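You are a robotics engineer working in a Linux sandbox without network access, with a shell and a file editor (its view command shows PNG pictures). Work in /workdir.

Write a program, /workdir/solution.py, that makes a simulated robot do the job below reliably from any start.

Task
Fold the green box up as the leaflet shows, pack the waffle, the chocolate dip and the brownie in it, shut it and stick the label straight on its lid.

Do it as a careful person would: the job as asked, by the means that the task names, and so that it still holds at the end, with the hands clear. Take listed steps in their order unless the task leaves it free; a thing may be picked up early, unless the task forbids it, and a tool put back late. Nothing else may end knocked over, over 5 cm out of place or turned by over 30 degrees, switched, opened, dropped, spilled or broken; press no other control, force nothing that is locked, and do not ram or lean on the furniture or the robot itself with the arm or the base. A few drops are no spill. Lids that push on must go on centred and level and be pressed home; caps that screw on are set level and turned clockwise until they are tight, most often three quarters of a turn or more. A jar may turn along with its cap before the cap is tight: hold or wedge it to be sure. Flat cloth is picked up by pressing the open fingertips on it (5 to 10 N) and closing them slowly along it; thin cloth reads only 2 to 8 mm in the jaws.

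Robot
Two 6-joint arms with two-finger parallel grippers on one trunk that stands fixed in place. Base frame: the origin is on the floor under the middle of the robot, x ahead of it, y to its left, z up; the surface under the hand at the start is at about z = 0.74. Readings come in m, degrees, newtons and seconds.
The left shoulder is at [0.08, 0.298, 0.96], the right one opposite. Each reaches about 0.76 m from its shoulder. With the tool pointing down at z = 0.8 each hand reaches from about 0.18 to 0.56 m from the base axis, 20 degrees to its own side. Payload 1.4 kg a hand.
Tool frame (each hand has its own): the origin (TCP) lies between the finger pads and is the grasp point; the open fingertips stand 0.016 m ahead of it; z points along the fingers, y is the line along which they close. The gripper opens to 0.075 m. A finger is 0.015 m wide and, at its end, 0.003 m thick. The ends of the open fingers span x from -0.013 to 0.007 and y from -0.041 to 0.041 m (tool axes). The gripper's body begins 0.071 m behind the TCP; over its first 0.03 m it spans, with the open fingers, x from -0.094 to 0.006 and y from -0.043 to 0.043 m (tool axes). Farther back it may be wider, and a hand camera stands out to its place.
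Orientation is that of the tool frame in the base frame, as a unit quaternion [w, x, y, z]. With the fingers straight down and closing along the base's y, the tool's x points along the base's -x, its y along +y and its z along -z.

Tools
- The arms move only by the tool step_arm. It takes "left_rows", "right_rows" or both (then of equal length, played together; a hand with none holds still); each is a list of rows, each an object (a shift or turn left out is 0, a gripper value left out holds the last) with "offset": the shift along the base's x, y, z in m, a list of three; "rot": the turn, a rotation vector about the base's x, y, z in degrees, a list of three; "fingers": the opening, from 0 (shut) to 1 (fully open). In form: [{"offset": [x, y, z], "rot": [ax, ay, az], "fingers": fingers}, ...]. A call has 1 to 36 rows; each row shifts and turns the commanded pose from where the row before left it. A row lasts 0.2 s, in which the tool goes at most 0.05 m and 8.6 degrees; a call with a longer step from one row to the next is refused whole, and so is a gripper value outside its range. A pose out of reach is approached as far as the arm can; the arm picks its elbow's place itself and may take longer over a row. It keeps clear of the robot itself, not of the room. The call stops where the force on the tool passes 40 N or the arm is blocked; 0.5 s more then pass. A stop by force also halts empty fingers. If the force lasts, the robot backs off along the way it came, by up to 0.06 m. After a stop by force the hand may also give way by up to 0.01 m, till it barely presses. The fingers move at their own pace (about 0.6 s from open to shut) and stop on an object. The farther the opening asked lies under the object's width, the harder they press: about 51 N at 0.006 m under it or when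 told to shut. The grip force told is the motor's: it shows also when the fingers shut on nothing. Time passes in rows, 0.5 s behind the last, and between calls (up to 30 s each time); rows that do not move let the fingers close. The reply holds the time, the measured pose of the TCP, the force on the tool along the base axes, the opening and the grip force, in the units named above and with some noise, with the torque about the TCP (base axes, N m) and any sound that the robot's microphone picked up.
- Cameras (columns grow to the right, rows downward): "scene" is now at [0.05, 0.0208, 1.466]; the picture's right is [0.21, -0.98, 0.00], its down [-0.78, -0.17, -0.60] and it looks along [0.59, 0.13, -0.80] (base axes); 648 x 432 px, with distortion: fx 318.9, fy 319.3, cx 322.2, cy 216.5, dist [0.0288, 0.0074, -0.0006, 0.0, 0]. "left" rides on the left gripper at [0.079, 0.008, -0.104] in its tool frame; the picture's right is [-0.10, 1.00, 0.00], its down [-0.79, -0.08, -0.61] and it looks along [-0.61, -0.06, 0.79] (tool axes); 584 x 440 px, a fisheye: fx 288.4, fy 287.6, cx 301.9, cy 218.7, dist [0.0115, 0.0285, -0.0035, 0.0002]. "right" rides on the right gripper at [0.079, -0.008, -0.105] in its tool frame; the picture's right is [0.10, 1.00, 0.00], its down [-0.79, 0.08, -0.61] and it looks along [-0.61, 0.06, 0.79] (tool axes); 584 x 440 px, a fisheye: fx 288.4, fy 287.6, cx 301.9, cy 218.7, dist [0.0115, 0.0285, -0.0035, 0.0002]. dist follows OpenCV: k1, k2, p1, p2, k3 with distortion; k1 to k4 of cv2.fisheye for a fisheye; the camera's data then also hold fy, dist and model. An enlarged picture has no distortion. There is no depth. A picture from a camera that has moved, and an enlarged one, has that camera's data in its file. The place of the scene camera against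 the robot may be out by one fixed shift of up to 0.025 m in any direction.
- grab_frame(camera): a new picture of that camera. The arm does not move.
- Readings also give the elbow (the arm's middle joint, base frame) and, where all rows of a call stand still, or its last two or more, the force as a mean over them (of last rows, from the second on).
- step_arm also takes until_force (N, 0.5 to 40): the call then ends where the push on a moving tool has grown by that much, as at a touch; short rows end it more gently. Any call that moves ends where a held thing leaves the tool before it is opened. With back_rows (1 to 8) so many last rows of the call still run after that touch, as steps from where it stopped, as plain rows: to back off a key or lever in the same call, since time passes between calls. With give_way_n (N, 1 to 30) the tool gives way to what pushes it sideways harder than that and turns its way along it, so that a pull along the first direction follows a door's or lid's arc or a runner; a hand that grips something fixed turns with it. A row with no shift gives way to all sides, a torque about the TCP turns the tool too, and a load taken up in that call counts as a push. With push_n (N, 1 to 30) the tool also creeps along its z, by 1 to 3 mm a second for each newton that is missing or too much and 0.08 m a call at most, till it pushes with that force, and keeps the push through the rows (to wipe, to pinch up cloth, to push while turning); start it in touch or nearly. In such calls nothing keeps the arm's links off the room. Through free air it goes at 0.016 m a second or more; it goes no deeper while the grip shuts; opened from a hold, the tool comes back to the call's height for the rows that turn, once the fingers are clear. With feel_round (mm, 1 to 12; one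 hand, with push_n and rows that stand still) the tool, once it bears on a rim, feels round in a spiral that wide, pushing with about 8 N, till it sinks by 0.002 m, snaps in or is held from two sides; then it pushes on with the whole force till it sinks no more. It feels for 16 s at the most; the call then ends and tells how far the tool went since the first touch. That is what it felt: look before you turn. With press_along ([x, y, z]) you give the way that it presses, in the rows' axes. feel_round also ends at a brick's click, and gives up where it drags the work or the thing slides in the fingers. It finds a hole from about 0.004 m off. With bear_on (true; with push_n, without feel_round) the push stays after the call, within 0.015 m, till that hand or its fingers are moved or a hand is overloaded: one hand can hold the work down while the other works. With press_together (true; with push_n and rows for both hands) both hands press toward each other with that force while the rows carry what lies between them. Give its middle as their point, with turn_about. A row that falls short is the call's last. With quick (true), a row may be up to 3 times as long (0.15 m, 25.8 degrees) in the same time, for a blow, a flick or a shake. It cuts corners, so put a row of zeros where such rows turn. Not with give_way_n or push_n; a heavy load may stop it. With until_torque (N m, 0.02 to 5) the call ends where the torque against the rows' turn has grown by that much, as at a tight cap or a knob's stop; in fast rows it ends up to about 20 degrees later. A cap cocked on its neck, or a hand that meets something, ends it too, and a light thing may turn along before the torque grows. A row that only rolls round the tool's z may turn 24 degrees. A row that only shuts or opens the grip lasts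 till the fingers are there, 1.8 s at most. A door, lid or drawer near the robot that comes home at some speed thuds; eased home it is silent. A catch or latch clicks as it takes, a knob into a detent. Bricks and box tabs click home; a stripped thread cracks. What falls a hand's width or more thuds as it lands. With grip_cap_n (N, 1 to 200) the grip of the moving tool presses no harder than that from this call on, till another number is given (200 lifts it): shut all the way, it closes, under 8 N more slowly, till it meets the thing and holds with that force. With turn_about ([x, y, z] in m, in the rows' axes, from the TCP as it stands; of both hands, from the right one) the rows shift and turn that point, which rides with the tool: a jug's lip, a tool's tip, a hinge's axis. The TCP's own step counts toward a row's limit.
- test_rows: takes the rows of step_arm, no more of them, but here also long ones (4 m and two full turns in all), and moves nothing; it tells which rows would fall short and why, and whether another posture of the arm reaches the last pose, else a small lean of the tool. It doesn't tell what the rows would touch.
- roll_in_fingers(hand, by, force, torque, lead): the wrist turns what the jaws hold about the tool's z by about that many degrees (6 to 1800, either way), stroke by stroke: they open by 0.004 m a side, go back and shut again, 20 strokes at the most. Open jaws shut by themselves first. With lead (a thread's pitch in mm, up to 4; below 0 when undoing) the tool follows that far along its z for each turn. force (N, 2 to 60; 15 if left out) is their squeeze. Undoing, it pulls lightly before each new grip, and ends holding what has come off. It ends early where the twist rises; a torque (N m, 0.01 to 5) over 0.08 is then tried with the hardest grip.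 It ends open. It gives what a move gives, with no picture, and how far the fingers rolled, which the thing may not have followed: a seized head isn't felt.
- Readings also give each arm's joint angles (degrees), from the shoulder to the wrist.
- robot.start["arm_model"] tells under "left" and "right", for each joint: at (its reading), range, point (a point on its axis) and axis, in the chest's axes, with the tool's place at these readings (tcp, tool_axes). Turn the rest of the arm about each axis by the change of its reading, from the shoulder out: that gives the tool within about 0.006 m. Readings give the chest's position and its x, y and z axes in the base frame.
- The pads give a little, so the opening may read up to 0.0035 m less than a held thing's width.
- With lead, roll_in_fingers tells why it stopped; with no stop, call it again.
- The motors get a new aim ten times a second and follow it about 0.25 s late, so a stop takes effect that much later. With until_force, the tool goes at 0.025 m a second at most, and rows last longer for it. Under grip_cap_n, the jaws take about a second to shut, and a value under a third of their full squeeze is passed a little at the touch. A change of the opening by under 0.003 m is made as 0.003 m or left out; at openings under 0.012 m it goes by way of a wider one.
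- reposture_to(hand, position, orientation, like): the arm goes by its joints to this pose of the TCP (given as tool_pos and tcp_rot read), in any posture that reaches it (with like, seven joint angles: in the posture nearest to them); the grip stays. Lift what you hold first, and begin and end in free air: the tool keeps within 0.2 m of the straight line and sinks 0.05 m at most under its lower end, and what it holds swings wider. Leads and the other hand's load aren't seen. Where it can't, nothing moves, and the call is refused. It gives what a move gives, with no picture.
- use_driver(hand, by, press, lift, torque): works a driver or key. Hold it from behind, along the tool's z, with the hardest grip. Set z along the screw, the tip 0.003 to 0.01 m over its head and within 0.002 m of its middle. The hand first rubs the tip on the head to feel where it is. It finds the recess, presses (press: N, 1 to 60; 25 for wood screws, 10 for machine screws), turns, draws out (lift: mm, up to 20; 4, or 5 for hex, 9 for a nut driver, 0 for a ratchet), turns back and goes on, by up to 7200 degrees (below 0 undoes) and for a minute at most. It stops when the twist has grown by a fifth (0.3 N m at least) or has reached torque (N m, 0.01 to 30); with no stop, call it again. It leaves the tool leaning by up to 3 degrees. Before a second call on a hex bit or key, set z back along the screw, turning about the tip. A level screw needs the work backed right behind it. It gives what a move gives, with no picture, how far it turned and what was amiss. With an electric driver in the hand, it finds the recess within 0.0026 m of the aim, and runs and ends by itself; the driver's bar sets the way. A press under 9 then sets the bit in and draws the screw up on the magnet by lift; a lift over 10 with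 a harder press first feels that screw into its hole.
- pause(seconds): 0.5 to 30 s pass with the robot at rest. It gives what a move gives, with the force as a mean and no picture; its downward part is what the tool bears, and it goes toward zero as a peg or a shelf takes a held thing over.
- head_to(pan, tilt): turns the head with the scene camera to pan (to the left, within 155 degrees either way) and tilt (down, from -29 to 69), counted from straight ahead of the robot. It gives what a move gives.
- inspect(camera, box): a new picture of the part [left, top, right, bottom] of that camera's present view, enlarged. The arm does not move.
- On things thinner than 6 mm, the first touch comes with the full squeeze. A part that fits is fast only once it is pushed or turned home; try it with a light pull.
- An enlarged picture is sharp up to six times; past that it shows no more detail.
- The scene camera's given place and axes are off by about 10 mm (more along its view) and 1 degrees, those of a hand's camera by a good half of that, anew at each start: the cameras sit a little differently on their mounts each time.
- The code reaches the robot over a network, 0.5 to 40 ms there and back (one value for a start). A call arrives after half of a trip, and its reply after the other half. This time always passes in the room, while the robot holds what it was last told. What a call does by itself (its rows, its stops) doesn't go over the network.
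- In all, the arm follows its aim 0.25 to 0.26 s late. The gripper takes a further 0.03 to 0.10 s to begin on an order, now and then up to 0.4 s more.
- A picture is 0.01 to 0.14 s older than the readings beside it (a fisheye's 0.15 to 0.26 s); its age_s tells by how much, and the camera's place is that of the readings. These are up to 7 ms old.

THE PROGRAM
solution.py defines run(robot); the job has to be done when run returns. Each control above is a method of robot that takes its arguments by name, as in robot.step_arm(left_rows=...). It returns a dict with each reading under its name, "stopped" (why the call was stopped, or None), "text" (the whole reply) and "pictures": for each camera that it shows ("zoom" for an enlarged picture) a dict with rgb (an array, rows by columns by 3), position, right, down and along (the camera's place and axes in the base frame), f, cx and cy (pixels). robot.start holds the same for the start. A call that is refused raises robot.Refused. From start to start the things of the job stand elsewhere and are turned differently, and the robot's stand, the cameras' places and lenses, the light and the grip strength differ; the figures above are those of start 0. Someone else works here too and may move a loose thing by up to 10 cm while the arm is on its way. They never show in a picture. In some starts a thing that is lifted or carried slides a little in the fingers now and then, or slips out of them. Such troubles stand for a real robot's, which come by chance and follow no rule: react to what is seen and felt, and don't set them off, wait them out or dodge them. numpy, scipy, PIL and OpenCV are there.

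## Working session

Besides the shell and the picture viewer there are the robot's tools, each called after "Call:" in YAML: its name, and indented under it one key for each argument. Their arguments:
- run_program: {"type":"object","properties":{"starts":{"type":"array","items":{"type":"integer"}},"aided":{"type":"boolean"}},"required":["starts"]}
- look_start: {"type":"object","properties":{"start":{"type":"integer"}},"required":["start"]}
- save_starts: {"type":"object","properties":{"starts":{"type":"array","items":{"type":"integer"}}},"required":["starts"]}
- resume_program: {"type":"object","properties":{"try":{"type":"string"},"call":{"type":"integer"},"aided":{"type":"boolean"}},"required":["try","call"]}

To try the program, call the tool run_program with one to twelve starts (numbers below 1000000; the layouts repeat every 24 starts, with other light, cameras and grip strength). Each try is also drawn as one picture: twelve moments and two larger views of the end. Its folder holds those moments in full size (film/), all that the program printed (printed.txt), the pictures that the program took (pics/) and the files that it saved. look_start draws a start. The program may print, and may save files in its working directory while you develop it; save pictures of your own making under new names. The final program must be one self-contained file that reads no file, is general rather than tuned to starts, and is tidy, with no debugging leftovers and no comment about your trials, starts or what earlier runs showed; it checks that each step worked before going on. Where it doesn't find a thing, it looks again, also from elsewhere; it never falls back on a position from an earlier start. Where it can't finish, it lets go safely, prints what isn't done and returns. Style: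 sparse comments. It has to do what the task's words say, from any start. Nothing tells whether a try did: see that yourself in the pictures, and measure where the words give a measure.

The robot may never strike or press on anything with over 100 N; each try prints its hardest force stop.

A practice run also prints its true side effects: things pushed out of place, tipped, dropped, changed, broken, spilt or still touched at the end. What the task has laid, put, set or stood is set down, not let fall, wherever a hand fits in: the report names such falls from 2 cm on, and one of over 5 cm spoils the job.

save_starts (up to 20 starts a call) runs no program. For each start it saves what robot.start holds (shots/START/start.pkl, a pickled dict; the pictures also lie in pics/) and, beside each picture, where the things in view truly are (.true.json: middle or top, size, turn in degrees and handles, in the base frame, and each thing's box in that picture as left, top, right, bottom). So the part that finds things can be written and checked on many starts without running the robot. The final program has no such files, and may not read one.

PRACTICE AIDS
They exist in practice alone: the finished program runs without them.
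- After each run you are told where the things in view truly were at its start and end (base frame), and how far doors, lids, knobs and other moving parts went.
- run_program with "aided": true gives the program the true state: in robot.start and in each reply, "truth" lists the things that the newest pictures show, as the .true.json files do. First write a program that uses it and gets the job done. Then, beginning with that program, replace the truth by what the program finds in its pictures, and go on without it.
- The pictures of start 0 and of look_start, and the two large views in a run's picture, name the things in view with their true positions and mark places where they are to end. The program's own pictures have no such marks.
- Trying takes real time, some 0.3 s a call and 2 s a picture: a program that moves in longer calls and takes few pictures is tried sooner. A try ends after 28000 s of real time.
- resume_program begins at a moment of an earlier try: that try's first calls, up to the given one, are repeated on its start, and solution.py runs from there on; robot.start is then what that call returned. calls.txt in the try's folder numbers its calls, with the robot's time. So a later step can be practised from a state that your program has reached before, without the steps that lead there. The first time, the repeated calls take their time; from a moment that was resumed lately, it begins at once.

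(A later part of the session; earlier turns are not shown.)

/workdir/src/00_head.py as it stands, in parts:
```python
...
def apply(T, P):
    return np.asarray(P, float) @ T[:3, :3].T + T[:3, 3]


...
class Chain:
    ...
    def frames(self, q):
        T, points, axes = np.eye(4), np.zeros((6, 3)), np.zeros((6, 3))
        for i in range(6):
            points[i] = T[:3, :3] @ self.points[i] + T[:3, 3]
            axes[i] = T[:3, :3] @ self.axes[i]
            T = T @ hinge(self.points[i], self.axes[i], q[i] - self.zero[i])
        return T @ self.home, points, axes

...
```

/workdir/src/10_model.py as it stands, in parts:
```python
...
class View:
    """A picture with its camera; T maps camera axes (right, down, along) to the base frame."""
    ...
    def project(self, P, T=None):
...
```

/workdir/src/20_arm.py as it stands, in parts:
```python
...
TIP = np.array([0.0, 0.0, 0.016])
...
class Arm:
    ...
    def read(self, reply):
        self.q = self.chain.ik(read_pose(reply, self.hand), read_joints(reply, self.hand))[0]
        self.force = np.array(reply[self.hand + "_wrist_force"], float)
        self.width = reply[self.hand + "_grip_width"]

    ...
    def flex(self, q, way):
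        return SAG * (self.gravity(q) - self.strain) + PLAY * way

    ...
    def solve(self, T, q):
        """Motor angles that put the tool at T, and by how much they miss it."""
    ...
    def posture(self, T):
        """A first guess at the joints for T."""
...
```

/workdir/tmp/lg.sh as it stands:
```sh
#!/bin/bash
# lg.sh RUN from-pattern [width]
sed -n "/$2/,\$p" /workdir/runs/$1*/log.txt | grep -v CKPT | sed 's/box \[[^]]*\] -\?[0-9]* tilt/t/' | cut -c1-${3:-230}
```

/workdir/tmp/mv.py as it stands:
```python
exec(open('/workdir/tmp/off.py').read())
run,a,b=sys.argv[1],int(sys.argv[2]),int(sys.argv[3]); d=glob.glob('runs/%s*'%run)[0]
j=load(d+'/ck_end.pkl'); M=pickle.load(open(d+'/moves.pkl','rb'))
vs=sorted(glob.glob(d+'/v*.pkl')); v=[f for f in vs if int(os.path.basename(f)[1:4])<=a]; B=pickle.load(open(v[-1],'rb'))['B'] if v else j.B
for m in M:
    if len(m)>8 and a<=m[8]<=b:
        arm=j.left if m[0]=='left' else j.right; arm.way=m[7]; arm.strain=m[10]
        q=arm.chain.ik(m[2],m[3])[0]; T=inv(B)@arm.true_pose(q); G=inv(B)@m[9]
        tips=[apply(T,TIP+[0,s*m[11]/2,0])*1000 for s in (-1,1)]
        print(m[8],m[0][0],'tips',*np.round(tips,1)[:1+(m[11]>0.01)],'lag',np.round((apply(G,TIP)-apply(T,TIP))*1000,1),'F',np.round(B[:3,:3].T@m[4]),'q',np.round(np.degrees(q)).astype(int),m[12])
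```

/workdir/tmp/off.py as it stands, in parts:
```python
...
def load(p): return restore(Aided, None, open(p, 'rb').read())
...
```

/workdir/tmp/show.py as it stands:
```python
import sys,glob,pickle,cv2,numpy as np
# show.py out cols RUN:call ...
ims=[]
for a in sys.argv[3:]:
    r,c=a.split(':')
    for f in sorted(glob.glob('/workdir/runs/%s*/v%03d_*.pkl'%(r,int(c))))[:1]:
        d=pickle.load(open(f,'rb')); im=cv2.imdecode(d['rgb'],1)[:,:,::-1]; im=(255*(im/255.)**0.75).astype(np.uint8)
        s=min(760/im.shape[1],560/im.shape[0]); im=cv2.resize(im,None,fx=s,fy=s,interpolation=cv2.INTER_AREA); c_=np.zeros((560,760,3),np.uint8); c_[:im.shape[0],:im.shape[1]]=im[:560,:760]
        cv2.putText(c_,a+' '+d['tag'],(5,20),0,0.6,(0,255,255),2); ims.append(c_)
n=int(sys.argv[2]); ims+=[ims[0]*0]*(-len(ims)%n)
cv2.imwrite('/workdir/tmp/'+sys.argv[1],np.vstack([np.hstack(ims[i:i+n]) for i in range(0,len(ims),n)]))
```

```bash
cd /workdir && for s in 2 4; do echo "== $s"; tmp/lg.sh 071_start$s "== lock_sides" | head -50; done
```

```text
== 2
[224] == lock_sides
[239] look back [420.  42.] -92 F=84 B=85 feL=92? beL=93 oL=34? tL=21? iL=1? feR=89 beR=101 oR=31 tR=23 iR=1 wR=1
[246] shut t 0 | feL=90 beL=90 oL=90 tL=68 iL=112 feR=88 beR=102 oR=31 tR=23 iR=1 l tip [-100.9   -5.    19.6] err [-7.5  0.   0.4] F [-6. -1.  7.] w17
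[250] down 0 t 0 | feL=90 beL=90 oL=90 tL=74 iL=106 feR=87 beR=102 oR=31 tR=23 iR=1 l tip [-97.8  -6.8  17.5] err [ 2.2 -1.8 -4.5] F [ 2.  1. 14.] w9
[252] TEXT ['heard: click, click']
[252] down 2 t 0 | feL=90 beL=90 oL=90 tL=80 iL=100 feR=87 beR=102 oR=31 tR=23 iR=1 l tip [-97.3  -8.6  12. ] err [  2.7  -3.6 -10. ] F [ 2.  2. 21.] w10
[259] look [420.  41.] -92 F=86 B=86 feL=90 beL=90 oL=90 tL=80 iL=100 feR=78? beR=94 oR=30? tR=23? iR=1? wR=1?
[266] shut t 0 | feL=90 beL=90 oL=90 tL=81 iL=100 feR=90 beR=90 oR=90 tR=68 iR=112 r tip [100.1  -2.1  23.4] err [6.6 2.9 4.2] F [ 7. -3.  6.] w16
[268] TEXT ['heard: click, click']
[270] down 2 t 0 | feL=90 beL=90 oL=90 tL=81 iL=99 feR=90 beR=90 oR=90 tR=80 iR=101 r tip [98.2 -6.3 20.1] err [-1.8 -1.3 -1.9] F [-1.  0. 13.] w9
[272] down 2 t 0 | feL=90 beL=90 oL=90 tL=81 iL=99 feR=90 beR=90 oR=90 tR=80 iR=101 r tip [99.3 -8.2 17.4] err [-0.7 -3.2 -4.6] F [-1.  0. 24.] w9
[282] look [420.  45.] -91 F=89? B=86? feL=90 beL=90 oL=90 tL=80 iL=99 feR=90? beR=90? oR=90? tR=80? iR=100? wR=1?
[282] == pack_food
[283] survey w[737, 215, 749],39,t0 c[376, 346, 748],-15,t0 b[619, 247, 748],58,t0 l[387, -423, 815],-121,t0
[297] gripped brownie w[737, 215, 749],39,t0 c[376, 346, 748],-15,t0 b[618, 250, 748],58,t0 l[387, -423, 815],-121,t0 l tip [-209.7  191.7    3.9] err [-1.5 -4.   0.8] F [1. 0. 2.] w36
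[306] STOPPED stopped in row 4 (left hand): the arm was blocked; the commanded pose is now the measured one
[306] TEXT ['the left forearm leant on something, up to 18 N']
[307] set down w[737, 215, 749],39,t0 c[376, 346, 748],-15,t0 b[573, 150, 767],58,t1 l[387, -423, 815],-121,t0 l tip [-107.9  148.7   21.7] err [0.  0.  0.1] F [-1. -1.  0.] w36
[311] survey w[737, 215, 749],39,t0 c[376, 346, 748],-15,t0 b[573, 150, 748],58,t0 l[387, -423, 815],-121,t0
[319] touch w[737, 215, 748],39,t0 c[376, 346, 748],-15,t0 b[573, 150, 748],58,t0 l[387, -423, 815],-121,t0 l tip [-94.9 337.7  16.5] err [-2.4 -4.  -3.5] F [1. 3. 1.] w0
[321] pulled w[538, 328, 747],38,t0 c[376, 346, 748],-15,t0 b[573, 150, 748],58,t0 l[387, -423, 815],-121,t0 l tip [-242.4  159.    17.5] err [ 0.9 -6.1 -2.6] F [1. 3. 1.] w0
[324] survey w[533, 327, 749],38,t0 c[376, 346, 748],-15,t0 b[573, 150, 748],58,t0 l[387, -423, 815],-121,t0
[338] gripped waffle w[536, 324, 749],38,t0 c[376, 346, 748],-15,t0 b[573, 150, 748],58,t0 l[387, -423, 815],-121,t0 l tip [-249.4  191.8   -1.3] err [ 0.  -1.8 -2.7] F [ 1.  4. -1.] w46
[344] set down w[404, 72, 759],-81,t14 c[376, 346, 748],-15,t0 b[573, 150, 748],58,t0 l[387, -423, 815],-121,t0 l tip [-22.5  24.   10.1] err [-0.5 -0.5  0.4] F [-0.  1.  1.] w46
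[345] TEXT ['heard: thud']
[347] pushed w[409, 73, 749],-81,t0 c[376, 346, 748],-15,t0 b[573, 150, 748],58,t0 l[387, -423, 815],-121,t0 l tip [-25.6  20.2  10. ] err [-3.6 -2.3 -3.6] F [ 2.  1. -2.] w50
[351] survey w[409, 73, 749],-81,t0 c[376, 346, 748],-15,t0 b[573, 150, 748],58,t0 l[387, -423, 815],-121,t0
[352] survey w[409, 73, 749],-81,t0 c[376, 346, 748],-15,t0 b[573, 150, 748],58,t0 l[387, -423, 815],-121,t0
[362] gripped chocolate dip w[409, 73, 749],-81,t0 c[376, 342, 749],-15,t0 b[573, 150, 748],58,t0 l[387, -423, 815],-121,t0 l tip [-130.5 -279.3    2.2] err [ 2.5 -0.7 -0.9] F [-1.  1. -0.] w51
[375] set down w[410, 73, 745],-81,t1 c[402, 38, 760],-76,t3 b[573, 150, 748],58,t0 l[387, -423, 815],-121,t0 l tip [ 44.1 -22.3  10.7] err [0.7 1.6 3.7] F [ 2.  0. 11.] w51
[379] survey w[409, 79, 747],-81,t0 c[401, 44, 762],-76,t0 b[573, 150, 748],58,t0 l[387, -423, 815],-121,t0
[380] survey w[409, 79, 747],-81,t0 c[401, 44, 762],-76,t0 b[573, 150, 748],58,t0 l[387, -423, 815],-121,t0
[393] gripped brownie w[409, 79, 747],-81,t0 c[401, 44, 762],-76,t0 b[579, 150, 752],58,t1 l[387, -423, 815],-121,t0 l tip [-166.5    5.4    8.1] err [-4.4  7.2  5.1] F [ 2. -1. -2.] w54
[405] set down w[409, 79, 745],-81,t1 c[401, 44, 761],-76,t0 b[461, 88, 756],39,t9 l[387, -423, 815],-121,t0 l tip [-32.4 -19.8   7.9] err [-0.4  4.2  3.2] F [-1. -1.  8.] w55
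[408] TEXT ['heard: thud']
[409] survey w[395, 85, 747],-81,t0 c[400, 44, 762],-76,t0 b[396, 187, 748],53,t0 l[387, -423, 815],-121,t0
[419] gripped brownie w[395, 85, 747],-81,t0 c[400, 44, 762],-76,t0 b[393, 189, 748],53,t0 l[387, -423, 815],-121,t0 l tip [ -44.  -147.1   -0. ] err [ 3.6 -4.2 -1.4] F [ 2. -1.  2.] w40
[430] set down w[395, 85, 747],-81,t0 c[400, 44, 762],-76,t0 b[394, 209, 748],53,t0 l[387, -423, 815],-121,t0 l tip [ -57.5 -163.2    0.3] err [-0.4 -0.  -1.1] F [-1.  2. -1.] w40
[434] survey w[395, 85, 747],-81,t0 c[400, 44, 762],-76,t0 b[394, 209, 748],53,t0 l[387, -423, 815],-121,t0
[444] gripped brownie w[395, 85, 747],-81,t0 c[400, 44, 762],-76,t0 b[395, 210, 748],53,t0 l[387, -423, 815],-121,t0 l tip [ -59.  -160.5    2. ] err [ 1.1 -0.3 -1. ] F [-0. -1.  2.] w56
[458] set down w[393, 85, 747],-80,t0 c[399, 44, 762],-75,t0 b[460, 88, 752],38,t11 l[387, -423, 815],-121,t0 l tip [-32.4 -23.9   4.4] err [-0.4  0.1 -0.3] F [ 0. -1.  1.] w56
[462] survey w[385, 83, 747],-77,t0 c[395, 43, 762],-72,t0 b[447, 104, 755],42,t12 l[387, -423, 815],-121,t0
[462] == fold_wings
[469] TEXT ["left hand out of reach, approached as far as the arm can: row 3 (row 3: the arm would meet the robot's body; short by 0.012 m and 2.0 degrees)"]
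[470] TEXT ["left hand out of reach, approached as far as the arm can: row 1 (row 1: the arm would meet the robot's body; short by 0.028 m and 6.0 degrees)"]
[471] look [449.  48.] -141 F=89? B=91? lid=2? feL=90? beL=90? oL=90? tL=80? iL=99? feR=90? beR=90? oR=90? tR=80? iR=100? wR=1?
[478] pinched t 90 |  r tip [121.   56.9 134.3] err [-0.  -1.2 -0.1] F [-4.  0. -2.] w0
[479] TEXT ['right hand out of reach, approached as far as the arm can: row 15 (row 15: the arm would meet the other arm; short by 0.003 m and 5.0 degrees)']
[480] TEXT ['right hand out of reach, approached as far as the arm can: row 1 (row 1: the arm would meet the other arm; short by 0.003 m and 5.0 degrees)']
[481] TEXT ['right hand out of reach, approached as far as the arm can: row 1 (row 1: the arm would meet the other arm; short by 0.003 m and 5.0 degrees)']
== 4
[277] == lock_sides
[291] look back [423.  43.] -90 F=85 B=84 feL=91? beL=92 oL=31? tL=20? iL=1? feR=89 beR=101 oR=31 tR=22 iR=5 wR=1
[298] shut t 0 | feL=90 beL=90 oL=90 tL=69 iL=111 feR=89 beR=101 oR=30 tR=22 iR=5 l tip [-103.2   -2.7   19.5] err [-9.7  2.3  0.3] F [-6. -2.  7.] w17
[302] down 0 t 0 | feL=90 beL=90 oL=90 tL=78 iL=102 feR=84 beR=101 oR=30 tR=22 iR=5 l tip [-100.4   -4.7   17.1] err [-0.4  0.3 -4.9] F [-0. -0. 14.] w10
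[304] TEXT ['heard: click, click']
[304] down 2 t 0 | feL=90 beL=90 oL=90 tL=80 iL=100 feR=84 beR=101 oR=30 tR=22 iR=5 l tip [-101.2   -7.3    8.5] err [ -1.2  -2.3 -13.5] F [ 2.  2. 18.] w9
[311] look [422.  42.] -90 F=86 B=87 feL=90 beL=90 oL=90 tL=80 iL=100 feR=75? beR=93 oR=26? tR=21? iR=5? wR=1?
[318] shut t 0 | feL=90 beL=90 oL=90 tL=80 iL=100 feR=90 beR=90 oR=90 tR=70 iR=110 r tip [99.  -3.9 20. ] err [5.6 1.1 0.8] F [ 4. -2.  6.] w16
[322] down 0 t 0 | feL=90 beL=90 oL=90 tL=80 iL=100 feR=90 beR=90 oR=90 tR=77 iR=103 r tip [97.1 -6.5 18.8] err [-2.9 -1.5 -3.2] F [-2.  0. 14.] w9
[324] down 0 t 0 | feL=90 beL=90 oL=90 tL=80 iL=100 feR=90 beR=90 oR=90 tR=78 iR=102 r tip [98.2 -8.  16.5] err [-1.8 -3.  -5.5] F [-2. -0. 24.] w9
[325] TEXT ['heard: click, click']
[326] down 2 t 0 | feL=90 beL=90 oL=90 tL=80 iL=100 feR=90 beR=90 oR=90 tR=81 iR=100 r tip [98.6 -8.3 14.2] err [-1.4 -3.3 -7.8] F [-2. -0. 29.] w9
[336] look [425.  45.] -91 F=89? B=87? feL=90 beL=90 oL=90 tL=80 iL=100 feR=90? beR=90? oR=90? tR=81? iR=98? wR=1?
[336] == pack_food
[337] survey w[582, 313, 749],-154,t0 c[401, 373, 748],68,t0 b[502, 372, 748],177,t0 l[491, -455, 815],-99,t0
[351] gripped waffle w[583, 309, 749],-154,t0 c[401, 373, 748],68,t0 b[502, 372, 748],177,t0 l[491, -455, 815],-99,t0 l tip [-264.3  164.6    0.6] err [ 1.3  0.4 -2.7] F [0. 1. 1.] w49
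[357] TEXT ['the left forearm leant on something, up to 6 N']
[358] TEXT ['the left forearm leant on something, up to 8 N']
[359] TEXT ['the left forearm leant on something, up to 9 N']
[360] TEXT ['the left forearm leant on something, up to 9 N']
[361] TEXT ['the left forearm leant on something, up to 10 N']
[362] TEXT ['the left forearm leant on something, up to 18 N']
[363] STOPPED stopped in row 2 (left hand): the arm was blocked (forearm on something outside); the commanded pose is now the measured one
[363] TEXT ['the left forearm leant on something, up to 20 N']
[364] TEXT ['the left forearm leant on something, up to 5 N']
[364] set down w[458, 60, 793],89,t19 c[401, 373, 748],68,t0 b[502, 372, 748],177,t0 l[491, -455, 815],-99,t0 l tip [-11.5  39.9  42.3] err [0.  0.2 0.3] F [ 1. -0. -0.] w49
[365] TEXT ['the left forearm leant on something, up to 4 N']
[366] TEXT ['the left forearm leant on something, up to 8 N']
[367] TEXT ['the left forearm leant on something, up to 11 N']
[367] pushed w[463, 59, 749],88,t0 c[401, 373, 748],68,t0 b[502, 372, 748],177,t0 l[491, -455, 815],-99,t0 l tip [-11.9  37.7  41.3] err [ 8.9 15.8 25.7] F [-1.  2.  4.] w49
[368] TEXT ['the left forearm leant on something, up to 11 N']
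[369] TEXT ['the left forearm leant on something, up to 11 N']
[371] survey w[463, 59, 749],88,t0 c[401, 373, 748],68,t0 b[502, 372, 748],177,t0 l[491, -455, 815],-99,t0
[383] gripped waffle w[466, 61, 749],87,t0 c[401, 373, 748],68,t0 b[502, 372, 748],177,t0 l[491, -455, 815],-99,t0 l tip [-41.8 165.4  -0.1] err [ 2.2  1.5 -1.5] F [0. 2. 0.] w48
[396] set down w[348, 28, 799],87,t22 c[401, 373, 748],68,t0 b[502, 372, 748],177,t0 l[491, -455, 815],-99,t0 l tip [-5.9 46.7 45.6] err [16.1 22.3 36. ] F [-6. -7. 26.] w48
[399] pushed w[356, 27, 749],91,t0 c[401, 373, 748],68,t0 b[502, 372, 748],177,t0 l[491, -455, 815],-99,t0 l tip [-2.9 50.3 47.3] err [19.1 27.9 33.7] F [-3. -4. 19.] w50
[403] survey w[356, 27, 749],91,t0 c[401, 373, 748],68,t0 b[502, 372, 748],177,t0 l[491, -455, 815],-99,t0
[417] gripped waffle w[356, 28, 749],91,t0 c[401, 373, 748],68,t0 b[502, 372, 748],177,t0 l[491, -455, 815],-99,t0 l tip [-165.1   19.    36.9] err [ 6.  -5.2 35.5] F [-2. -8. 28.] w73
[420] survey w[356, 28, 749],91,t0 c[401, 373, 748],68,t0 b[502, 372, 748],177,t0 l[491, -455, 815],-99,t0
[434] gripped waffle w[356, 28, 749],91,t0 c[401, 373, 748],68,t0 b[502, 372, 748],177,t0 l[491, -455, 815],-99,t0 l tip [-167.2   11.1   37.9] err [ 2.7 -4.3 36.5] F [-3. -6. 27.] w73
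[437] survey w[356, 28, 749],91,t0 c[401, 373, 748],68,t0 b[502, 372, 748],177,t0 l[491, -455, 815],-99,t0
[451] gripped waffle w[356, 29, 749],91,t0 c[401, 373, 748],68,t0 b[502, 372, 748],177,t0 l[491, -455, 815],-99,t0 l tip [-167.6    9.2   37.4] err [ 3. -5. 36.] F [-7. -5. 28.] w69
[454] survey w[356, 29, 749],91,t0 c[401, 373, 748],68,t0 b[502, 372, 748],177,t0 l[491, -455, 815],-99,t0
[468] gripped waffle w[356, 29, 749],91,t0 c[401, 373, 748],68,t0 b[502, 372, 748],177,t0 l[491, -455, 815],-99,t0 l tip [-170.7    8.8   37.8] err [ 2.4 -4.6 36.4] F [-7. -5. 28.] w68
[471] survey w[356, 29, 749],91,t0 c[401, 373, 748],68,t0 b[502, 372, 748],177,t0 l[491, -455, 815],-99,t0
[485] gripped waffle w[356, 29, 749],91,t0 c[401, 373, 748],68,t0 b[502, 372, 748],177,t0 l[491, -455, 815],-99,t0 l tip [-171.     8.6   37.4] err [ 4.1 -4.3 36. ] F [-7. -5. 28.] w68
[487] TROUBLE the waffle is not in the box ['Traceback (most recent call last):', "    note('==',name); getattr(j,name)(); ckpt(j,name)", '  File "solution.py", line 1620, in pack_food']
[488] end t 90 | F=90 B=90 feR=90 beR=90 oR=90 tR=81 iR=98 wR=1 
```

```bash
cd /workdir; ls runs/071_start2/v* | sed 's/.*\///' | head -40 | tr '\n' ' '; python3 tmp/show.py out.jpg 3 071_start2:283 071_start2:311 071_start2:324 071_start2:351 071_start2:379 071_start2:409 && python3 -c "
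import cv2; im=cv2.imread('/workdir/tmp/out.jpg'); cv2.imwrite('/workdir/tmp/out.jpg',cv2.resize(im,None,fx=.8,fy=.8,interpolation=cv2.INTER_AREA))"
```

```text
v042_001.pkl v044_002.pkl v064_003.pkl v075_004.pkl v085_005.pkl v089_006.pkl v100_007.pkl v108_008.pkl v118_009.pkl v1200_043.pkl v1224_044.pkl v128_010.pkl v132_011.pkl v146_012.pkl v155_013.pkl v165_014.pkl v172_015.pkl v179_016.pkl v190_017.pkl v199_018.pkl v209_019.pkl v219_020.pkl v224_021.pkl v239_022.pkl v259_023.pkl v282_024.pkl v283_025.pkl v285_026.pkl v311_027.pkl v313_028.pkl v324_029.pkl v326_030.pkl v351_031.pkl v352_032.pkl v354_033.pkl v379_034.pkl v380_035.pkl v382_036.pkl v409_037.pkl v411_038.pkl 
```

View /workdir/tmp/out.jpg

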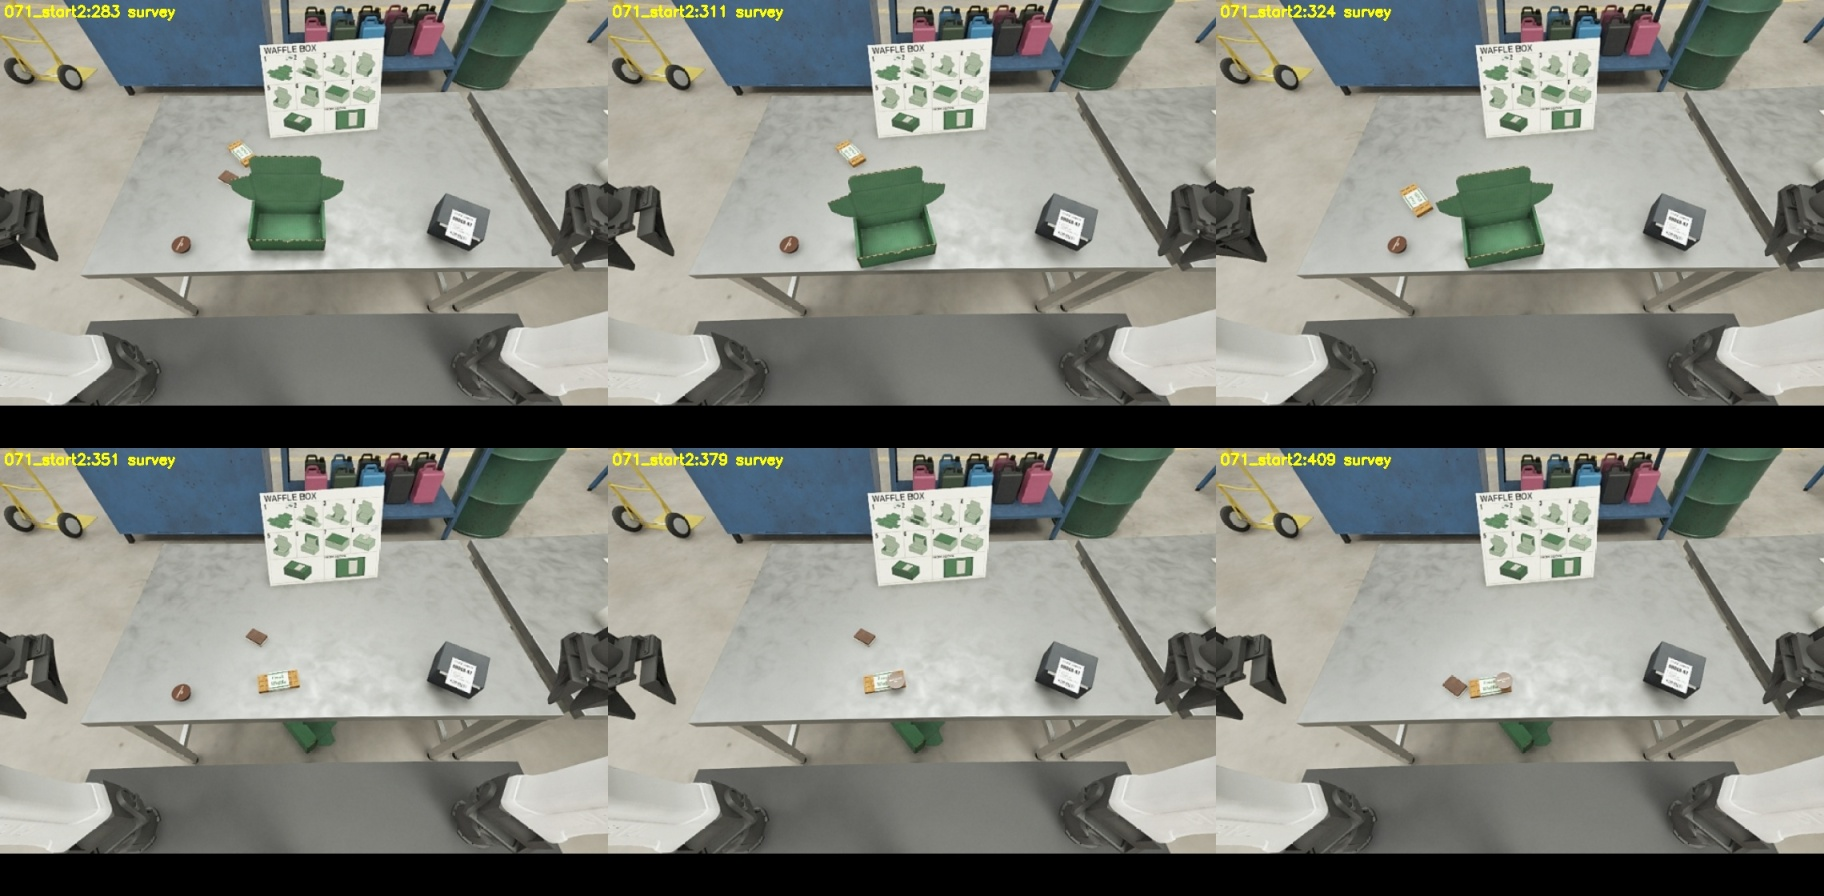

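```bash
cd /workdir && cat > tmp/vis.py <<'EOF'
exec(open('/workdir/tmp/off.py').read())
def getview(f):
    d=pickle.load(open(f,'rb')); rgb=cv2.imdecode(d['rgb'],1); w=d['view']; T=w['T']
    p=dict(rgb=rgb,right=T[:3,0],down=T[:3,1],along=T[:3,2],position=T[:3,3],f=w['f'][0],fy=w['f'][1],cx=w['c'][0],cy=w['c'][1],model=w['model'],dist=w['dist'])
    return View(p),d
def vfile(a):
    r,c=a.split(':'); return sorted(glob.glob('/workdir/runs/%s*/v%03d_*.pkl'%(r,int(c))))[0]
def bright(v): return np.ascontiguousarray((255*(v.rgb[:,:,::-1]/255.)**0.7).astype(np.uint8))
def tile(ims,n,w=760,h=560,out='tmp/out.jpg'):
    o=[]
    for im in ims:
        s=min(w/im.shape[1],h/im.shape[0]); im=cv2.resize(im,None,fx=s,fy=s,interpolation=cv2.INTER_AREA); c=np.zeros((h,w,3),np.uint8); c[:im.shape[0],:im.shape[1]]=im[:h,:w]; o.append(c)
    o+=[o[0]*0]*(-len(o)%n); cv2.imwrite('/workdir/'+out,np.vstack([np.hstack(o[i:i+n]) for i in range(0,len(o),n)]))
EOF
cat > tmp/t9.py <<'EOF'
exec(open('/workdir/tmp/vis.py').read())
j=load('runs/071_start2/ck_lock_sides.pkl'); L,R=j.arms
q=np.radians([0,50,90,40,90,0]); T,P,A=L.chain.frames(q); print(np.round(P*1000)); print(np.round(A,2)); print(np.round(T[:3,3]*1000),np.round(T[:3,:3],2))
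T,P,A=R.chain.frames(q); print(np.round(A,2))
ims=[]
for a in ('071_start2:100','071_start2:190','071_start2:239','071_start2:259'):
    v,d=getview(vfile(a)); im=bright(v)
    for arm,(T,w,P0) in zip(j.arms,d['arms']):
        q=arm.solve(T,arm.posture(T))[0]; qq=q+arm.offsets+arm.flex(q,0*q); T,P,A=arm.chain.frames(qq); P=apply(arm.base,P); 
        for k in (2,3,4):
            for s in (-.08,-.06,-.04,-.02,0,.02,.04,.06,.08):
                p=v.project(P[k]+s*A[k]); cv2.circle(im,tuple(np.round(p).astype(int)),5 if s==0 else 3,(0,0,255) if s>0 else (255,0,0) if s<0 else (0,255,255),-1)
        cv2.polylines(im,[np.round(v.project(np.r_[P[1:],[apply(arm.base@T,TIP)]])).astype(np.int32)],False,(0,255,255))
    ims.append(im)
tile(ims,2,860,640)
EOF
python3 tmp/t9.py
```

```text
[[  60.  300.  919.]
 [  80.  300.  960.]
 [ 282.  300. 1130.]
 [ 486.  300.  981.]
 [ 525.  300.  907.]
 [ 486.  300.  871.]]
[[ 0.  0. -1.]
 [ 0.  1.  0.]
 [ 0.  1. -0.]
 [ 0.  1. -0.]
 [ 1. -0.  0.]
 [-0.  0.  1.]]
[442. 300. 740.] [[-1.  0.  0.]
 [ 0.  1. -0.]
 [-0. -0. -1.]]
[[ 0.  0.  1.]
 [ 0.  1.  0.]
 [ 0.  1.  0.]
 [ 0.  1.  0.]
 [-1.  0.  0.]
 [-0.  0. -1.]]
```

View /workdir/tmp/out.jpg

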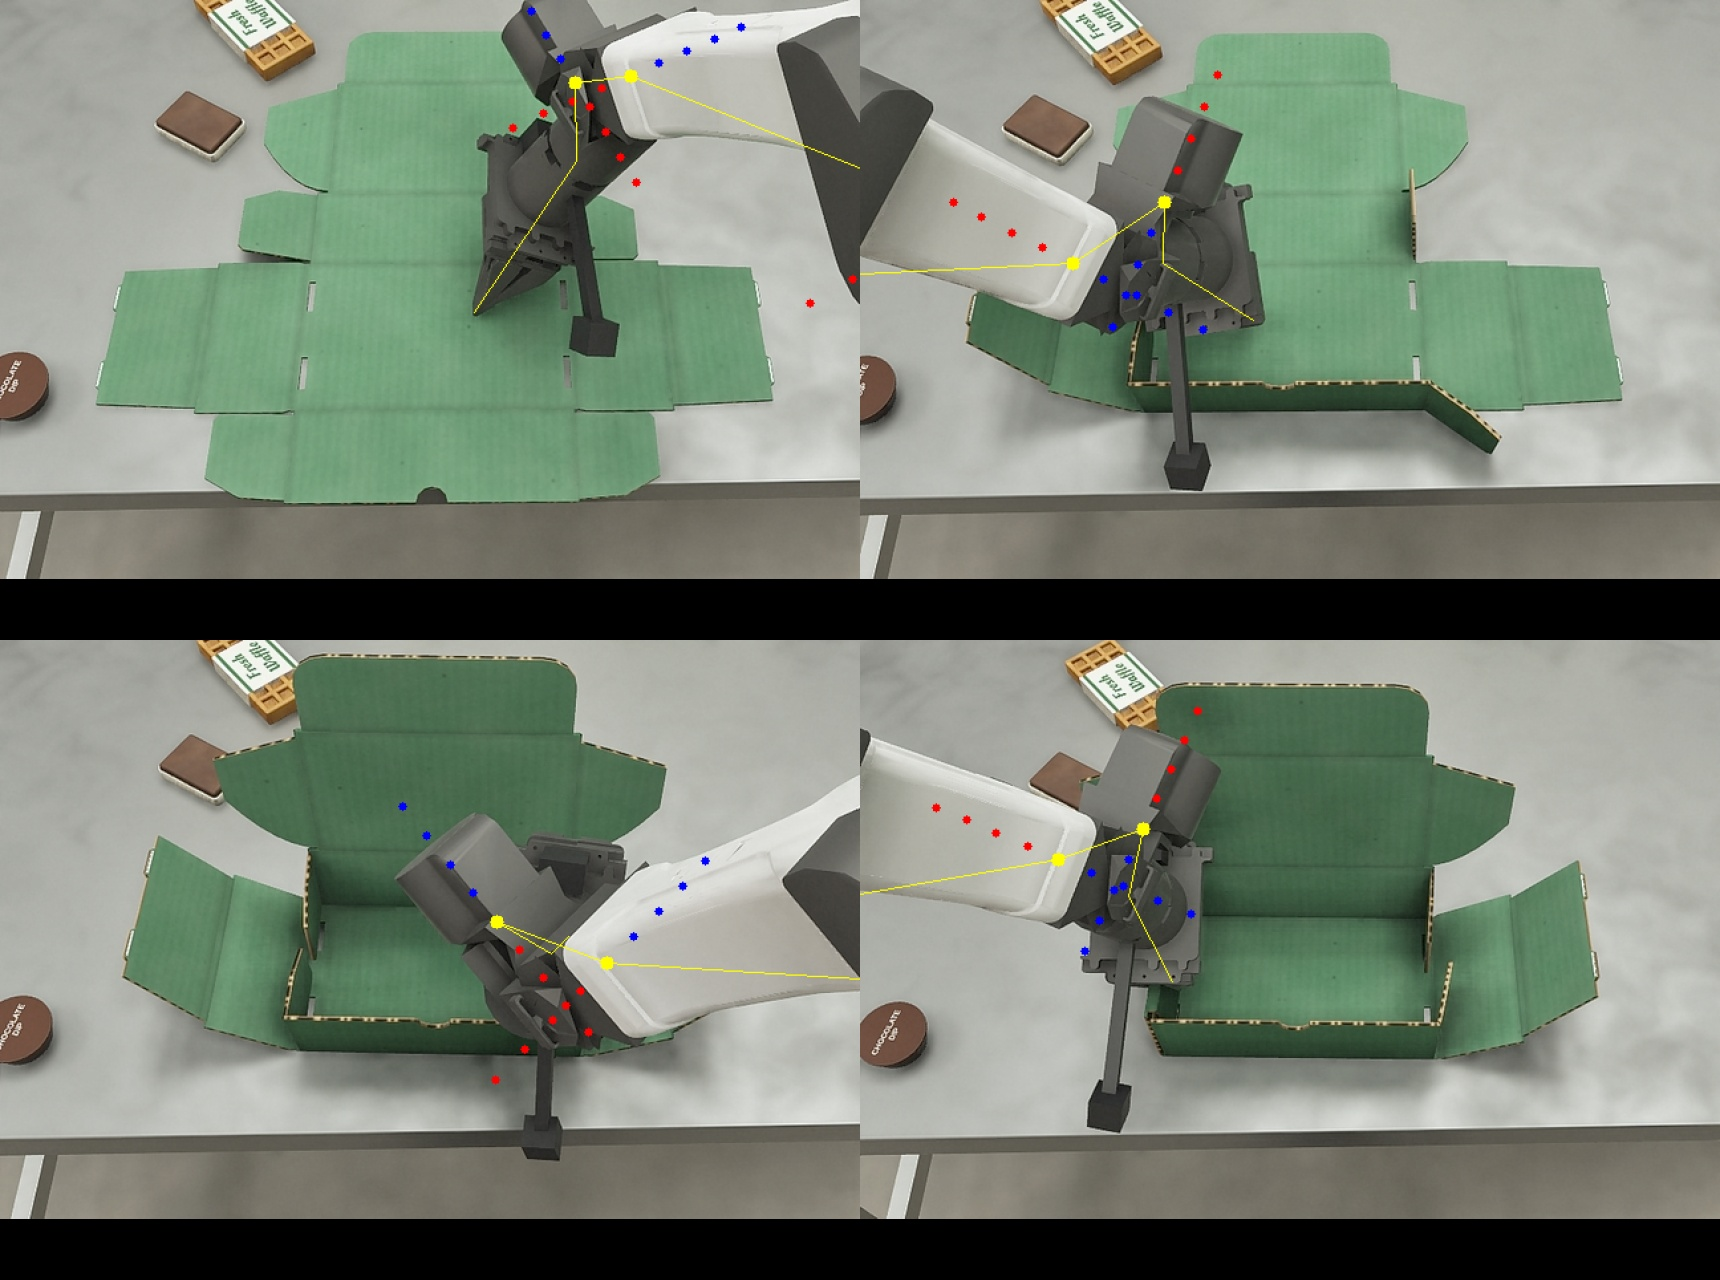

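```bash
cd /workdir && python3 tmp/mv.py 071_start13 288 297 | grep " r " | cut -c1-170; for s in 0 2 4 9 13 19; do grep "righted\|look front" runs/071_start$s/log.txt | sed 's/box \[[^]]*\] -\?[0-9]* tilt 0//; s/feL.* r tip/ r tip/; s/ feL.*//' | cut -c1-120 | tr '\n' ';'; echo; done; tmp/lg.sh 071_start6 "== fold_right" 200 | head -24
```

```text
288 r tips [115.5 105.   38.1] [ 85.5 104.8  38.1] lag [0.3 1.3 0. ] F [-1.  1.  2.] q [29 62 53 43 99 24] 
289 r tips [102.3 104.8  35.1] lag [-0.3  1.4  3. ] F [ 0. -0.  3.] q [ 29  62  53  44 100  24] beR=89
290 r tips [99.6 92.3 42.9] lag [2.5 0.4 3.9] F [-1. 10. -5.] q [30 62 51 50 98 25] B=12
291 r tips [101.4  73.8  48.4] lag [0.7 4.6 3.9] F [-2. 14. -2.] q [ 31  53  68  39 100  26] B=24
292 r tips [98.3 58.6 50.8] lag [0.6 4.8 3.4] F [-3. 12.  0.] q [ 35  47  80  30 108  29] beR=93 B=39
293 r tips [94.4 42.  47.9] lag [1.4 6.8 3.9] F [-2.  9.  3.] q [ 39  44  89  22 117  34] beR=98 B=54
294 r tips [92.3 28.4 41.6] lag [1.3 7.1 4. ] F [-2.  6.  5.] q [ 42  42  98  13 124  39] beR=100 B=69
295 r tips [92.8 16.9 32.7] lag [0.7 7.1 3.6] F [-3.  6.  8.] q [ 44  39 109  -2 127  39] beR=100 feR=87 B=82
296 r tips [95.  15.8 31.9] lag [-2.3  1.1  0.8] F [ 0. -2. 24.] q [ 44  40 109  -3 127  38] feR=86
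[107] look front [423.  86.] -87 F=24;[125] look front [424.  86.] -88 F=84;[231] righted  | F=92  r tip [ 65.1 -67.7  46.7] err [0.1 0.3 1.7] F [ 2. -4.  2.] w0;[234] look front [425.  87.] -86 F=85;
[128] look front [420.  45.] -90 F=24;[146] look front [421.  45.] -91 F=83;[221] righted  | F=92  r tip [ 62.3 -66.4  49.7] err [-2.7  1.6  4.7] F [ 3. -3.  2.] w0;[224] look front [423.  43.] -90 F=84;
[165] look front [421.  45.] -89 F=24;[183] look front [422.  44.] -89 F=84;[274] righted  | F=92  r tip [ 64.8 -64.4  46.3] err [-0.2  3.6  1.3] F [ 2. -3.  1.] w0;[277] look front [424.  43.] -89 F=84;
[160] look front [418.  45.] -90 F=24;[178] look front [419.  45.] -91 F=83;[265] righted  | F=92  r tip [ 60.9 -64.9  48. ] err [-4.1  3.1  3. ] F [ 1. -4.  2.] w0;[268] look front [420.  45.] -90 F=84;
[198] look front [437.  60.] -87 F=24;[215] look front [438.  59.] -87 F=84;[284] righted  | F=92  r tip [ 64.7 -62.1  46.7] err [-0.3  5.9  1.7] F [ 3. -4.  1.] w0;[287] look front [438.  59.] -87 F=84;
[130] look front [420.  44.] -92 F=23;[150] look front [421.  43.] -92 F=89;[218] righted  | F=92  r tip [ 64.  -65.2  46.8] err [-1.   2.8  1.8] F [ 3. -4.  2.] w0;[221] look front [425.  41.] -92 F=90;
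[168] == fold_right
[172] look [420. 118.] -91 F=81 feL=92 beL=92 oL=35 tL=23 iL=1 feR=-35 beR=1
[180] flat t 0 | F=81 feL=92 beL=92 oL=35 tL=23 beR=172 wR=1 r tip [22.8 83.6  6.9] err [ 1.9 -0.4 -1.3] F [ 1. -1.  7.] w75
[183] look bearR [421. 118.] -91 F=81 feL=92 beL=92 oL=35 tL=23 iL=1 feR=-35 beR=94 wR=1?
[190] flat t 0 | F=63 feL=92 beL=92 oL=35 tL=23 feR=172 beR=94 r tip [ 68.8 -61.8  10.5] err [ 3.8 -4.2 -0.5] F [-3.  6. -0.] w0
[193] look fearR [421. 118.] -91 F=66 feL=92 beL=92 oL=35 tL=23 iL=1 feR=90 beR=94 wR=1?
[200] up t 0 | F=66 feL=92 beL=92 oL=35 tL=23 iL=1 feR=90 beR=94 r tip [ 53.6  -3.5 119.1] err [ 4.5 -3.5 -6.2] F [-4.  4.  1.] w75
[203] look outerR [421. 118.] -91 F=66 feL=92 beL=92 oL=35 tL=23 iL=1 feR=90 beR=94 tR=12? iR=-2? wR=1?
[210] up t 0 | F=66 feL=92 beL=92 oL=35 tL=23 iL=1 feR=90 beR=94 oR=2 r tip [ 54.2  -2.3 119.8] err [ 5.1 -2.3 -5.6] F [-4.  5.  0.] w75
[213] look outerR [421. 118.] -91 F=66 feL=92 beL=92 oL=35 tL=23 iL=1 feR=90 beR=94 oR=2 tR=20? wR=1?
[220] up t 0 | F=66 feL=92 beL=92 oL=35 tL=23 iL=1 feR=90 beR=94 oR=5 r tip [ 53.2  -1.6 118.1] err [ 4.1 -1.6 -7.3] F [-4.  4.  1.] w75
[223] look outerR [421. 118.] -91 F=66 feL=92 beL=92 oL=35 tL=23 iL=1 feR=90 beR=94 oR=5 tR=21? wR=1?
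[230] up t 0 | F=66 feL=92 beL=92 oL=35 tL=23 iL=1 feR=90 beR=94 oR=7 r tip [ 54.2  -1.1 118.9] err [ 5.1 -1.1 -6.5] F [-5.  5.  1.] w75
[233] look outerR [421. 118.] -91 F=66 feL=92 beL=92 oL=35 tL=23 iL=1 feR=90 beR=94 oR=7 tR=21? wR=1?
[233] TROUBLE the box's outerR panel stays at 7 degrees ['                     ~~~~~~~~~~~~~~~^^', '    self.until(self.lift_side, R, "outerR", 25)', '  File "solution.py", line 1557, in until']
[234] end t 0 | F=66 feL=92 beL=92 oL=35 tL=23 iL=1 feR=90 beR=94 oR=7 
```

```bash
cd /workdir && for s in 0 2 4 6 9 13 19; do echo -n "$s: "; grep "\] look [a-z]" runs/071_start$s/log.txt | python3 -c "
import sys,re
S=dict(bearL='beL',fearL='feL',front='F',outerL='oL',bearR='beR',fearR='feR',outerR='oR',back='B')
for l in sys.stdin:
    k=l.split()[2]; m=re.search(r' %s=(-?\d+)'%S.get(k,'x'),l); print(S.get(k,k),m.group(1) if m else 0,end=', ')
print()"; done; grep -h "CKPT" runs/071_start13/log.txt | tr '\n' ' '
```

```text
0: beL 92, feL 14, F 24, feL 10, F 84, feL 92, oL 31, beR 0, beR 0, beR 20, beR 96, feR 90, oR 0, oR 10, oR 29, F 85, B 91, 
2: beL 19, beL 93, feL 14, F 24, feL 10, F 83, feL 92, oL 10, oL 34, beR 94, feR 90, oR 0, oR 31, F 84, B 85, wingR 0, wingR 0, 
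4: beL 92, feL 11, F 24, feL 10, F 84, feL 92, oL 32, beR 93, feR 90, oR 0, oR 0, oR 2, oR 31, F 84, B 84, 
6: beL 92, feL 16, F 23, feL 10, F 84, feL 92, oL 22, oL 35, beR 94, feR 90, oR 0, oR 2, oR 5, oR 7, 
9: beL 13, beL 93, feL 10, F 24, feL 10, F 83, feL 92, oL 31, beR 92, feR 90, oR 0, oR 2, oR 9, oR 31, F 84, B 85, 
13: beL 92, feL 15, F 24, feL 10, F 84, feL 92, oL 34, beR 95, feR 91, oR 0, oR 31, F 84, B 82, 
19: beL 93, feL 13, F 23, feL 10, F 89, feL 92, oL 29, beR 93, feR 91, oR 2, oR 30, F 90, B 84, 
[41] CKPT calibrate call 41 [42] CKPT survey call 42 [42] CKPT choose_place call 42 [163] CKPT arrange call 163 [202] CKPT wall20 call 202 [237] CKPT fold_left call 237 [287] CKPT fold_right call 287 [299] CKPT free call 299 [317] CKPT end call 317 
```

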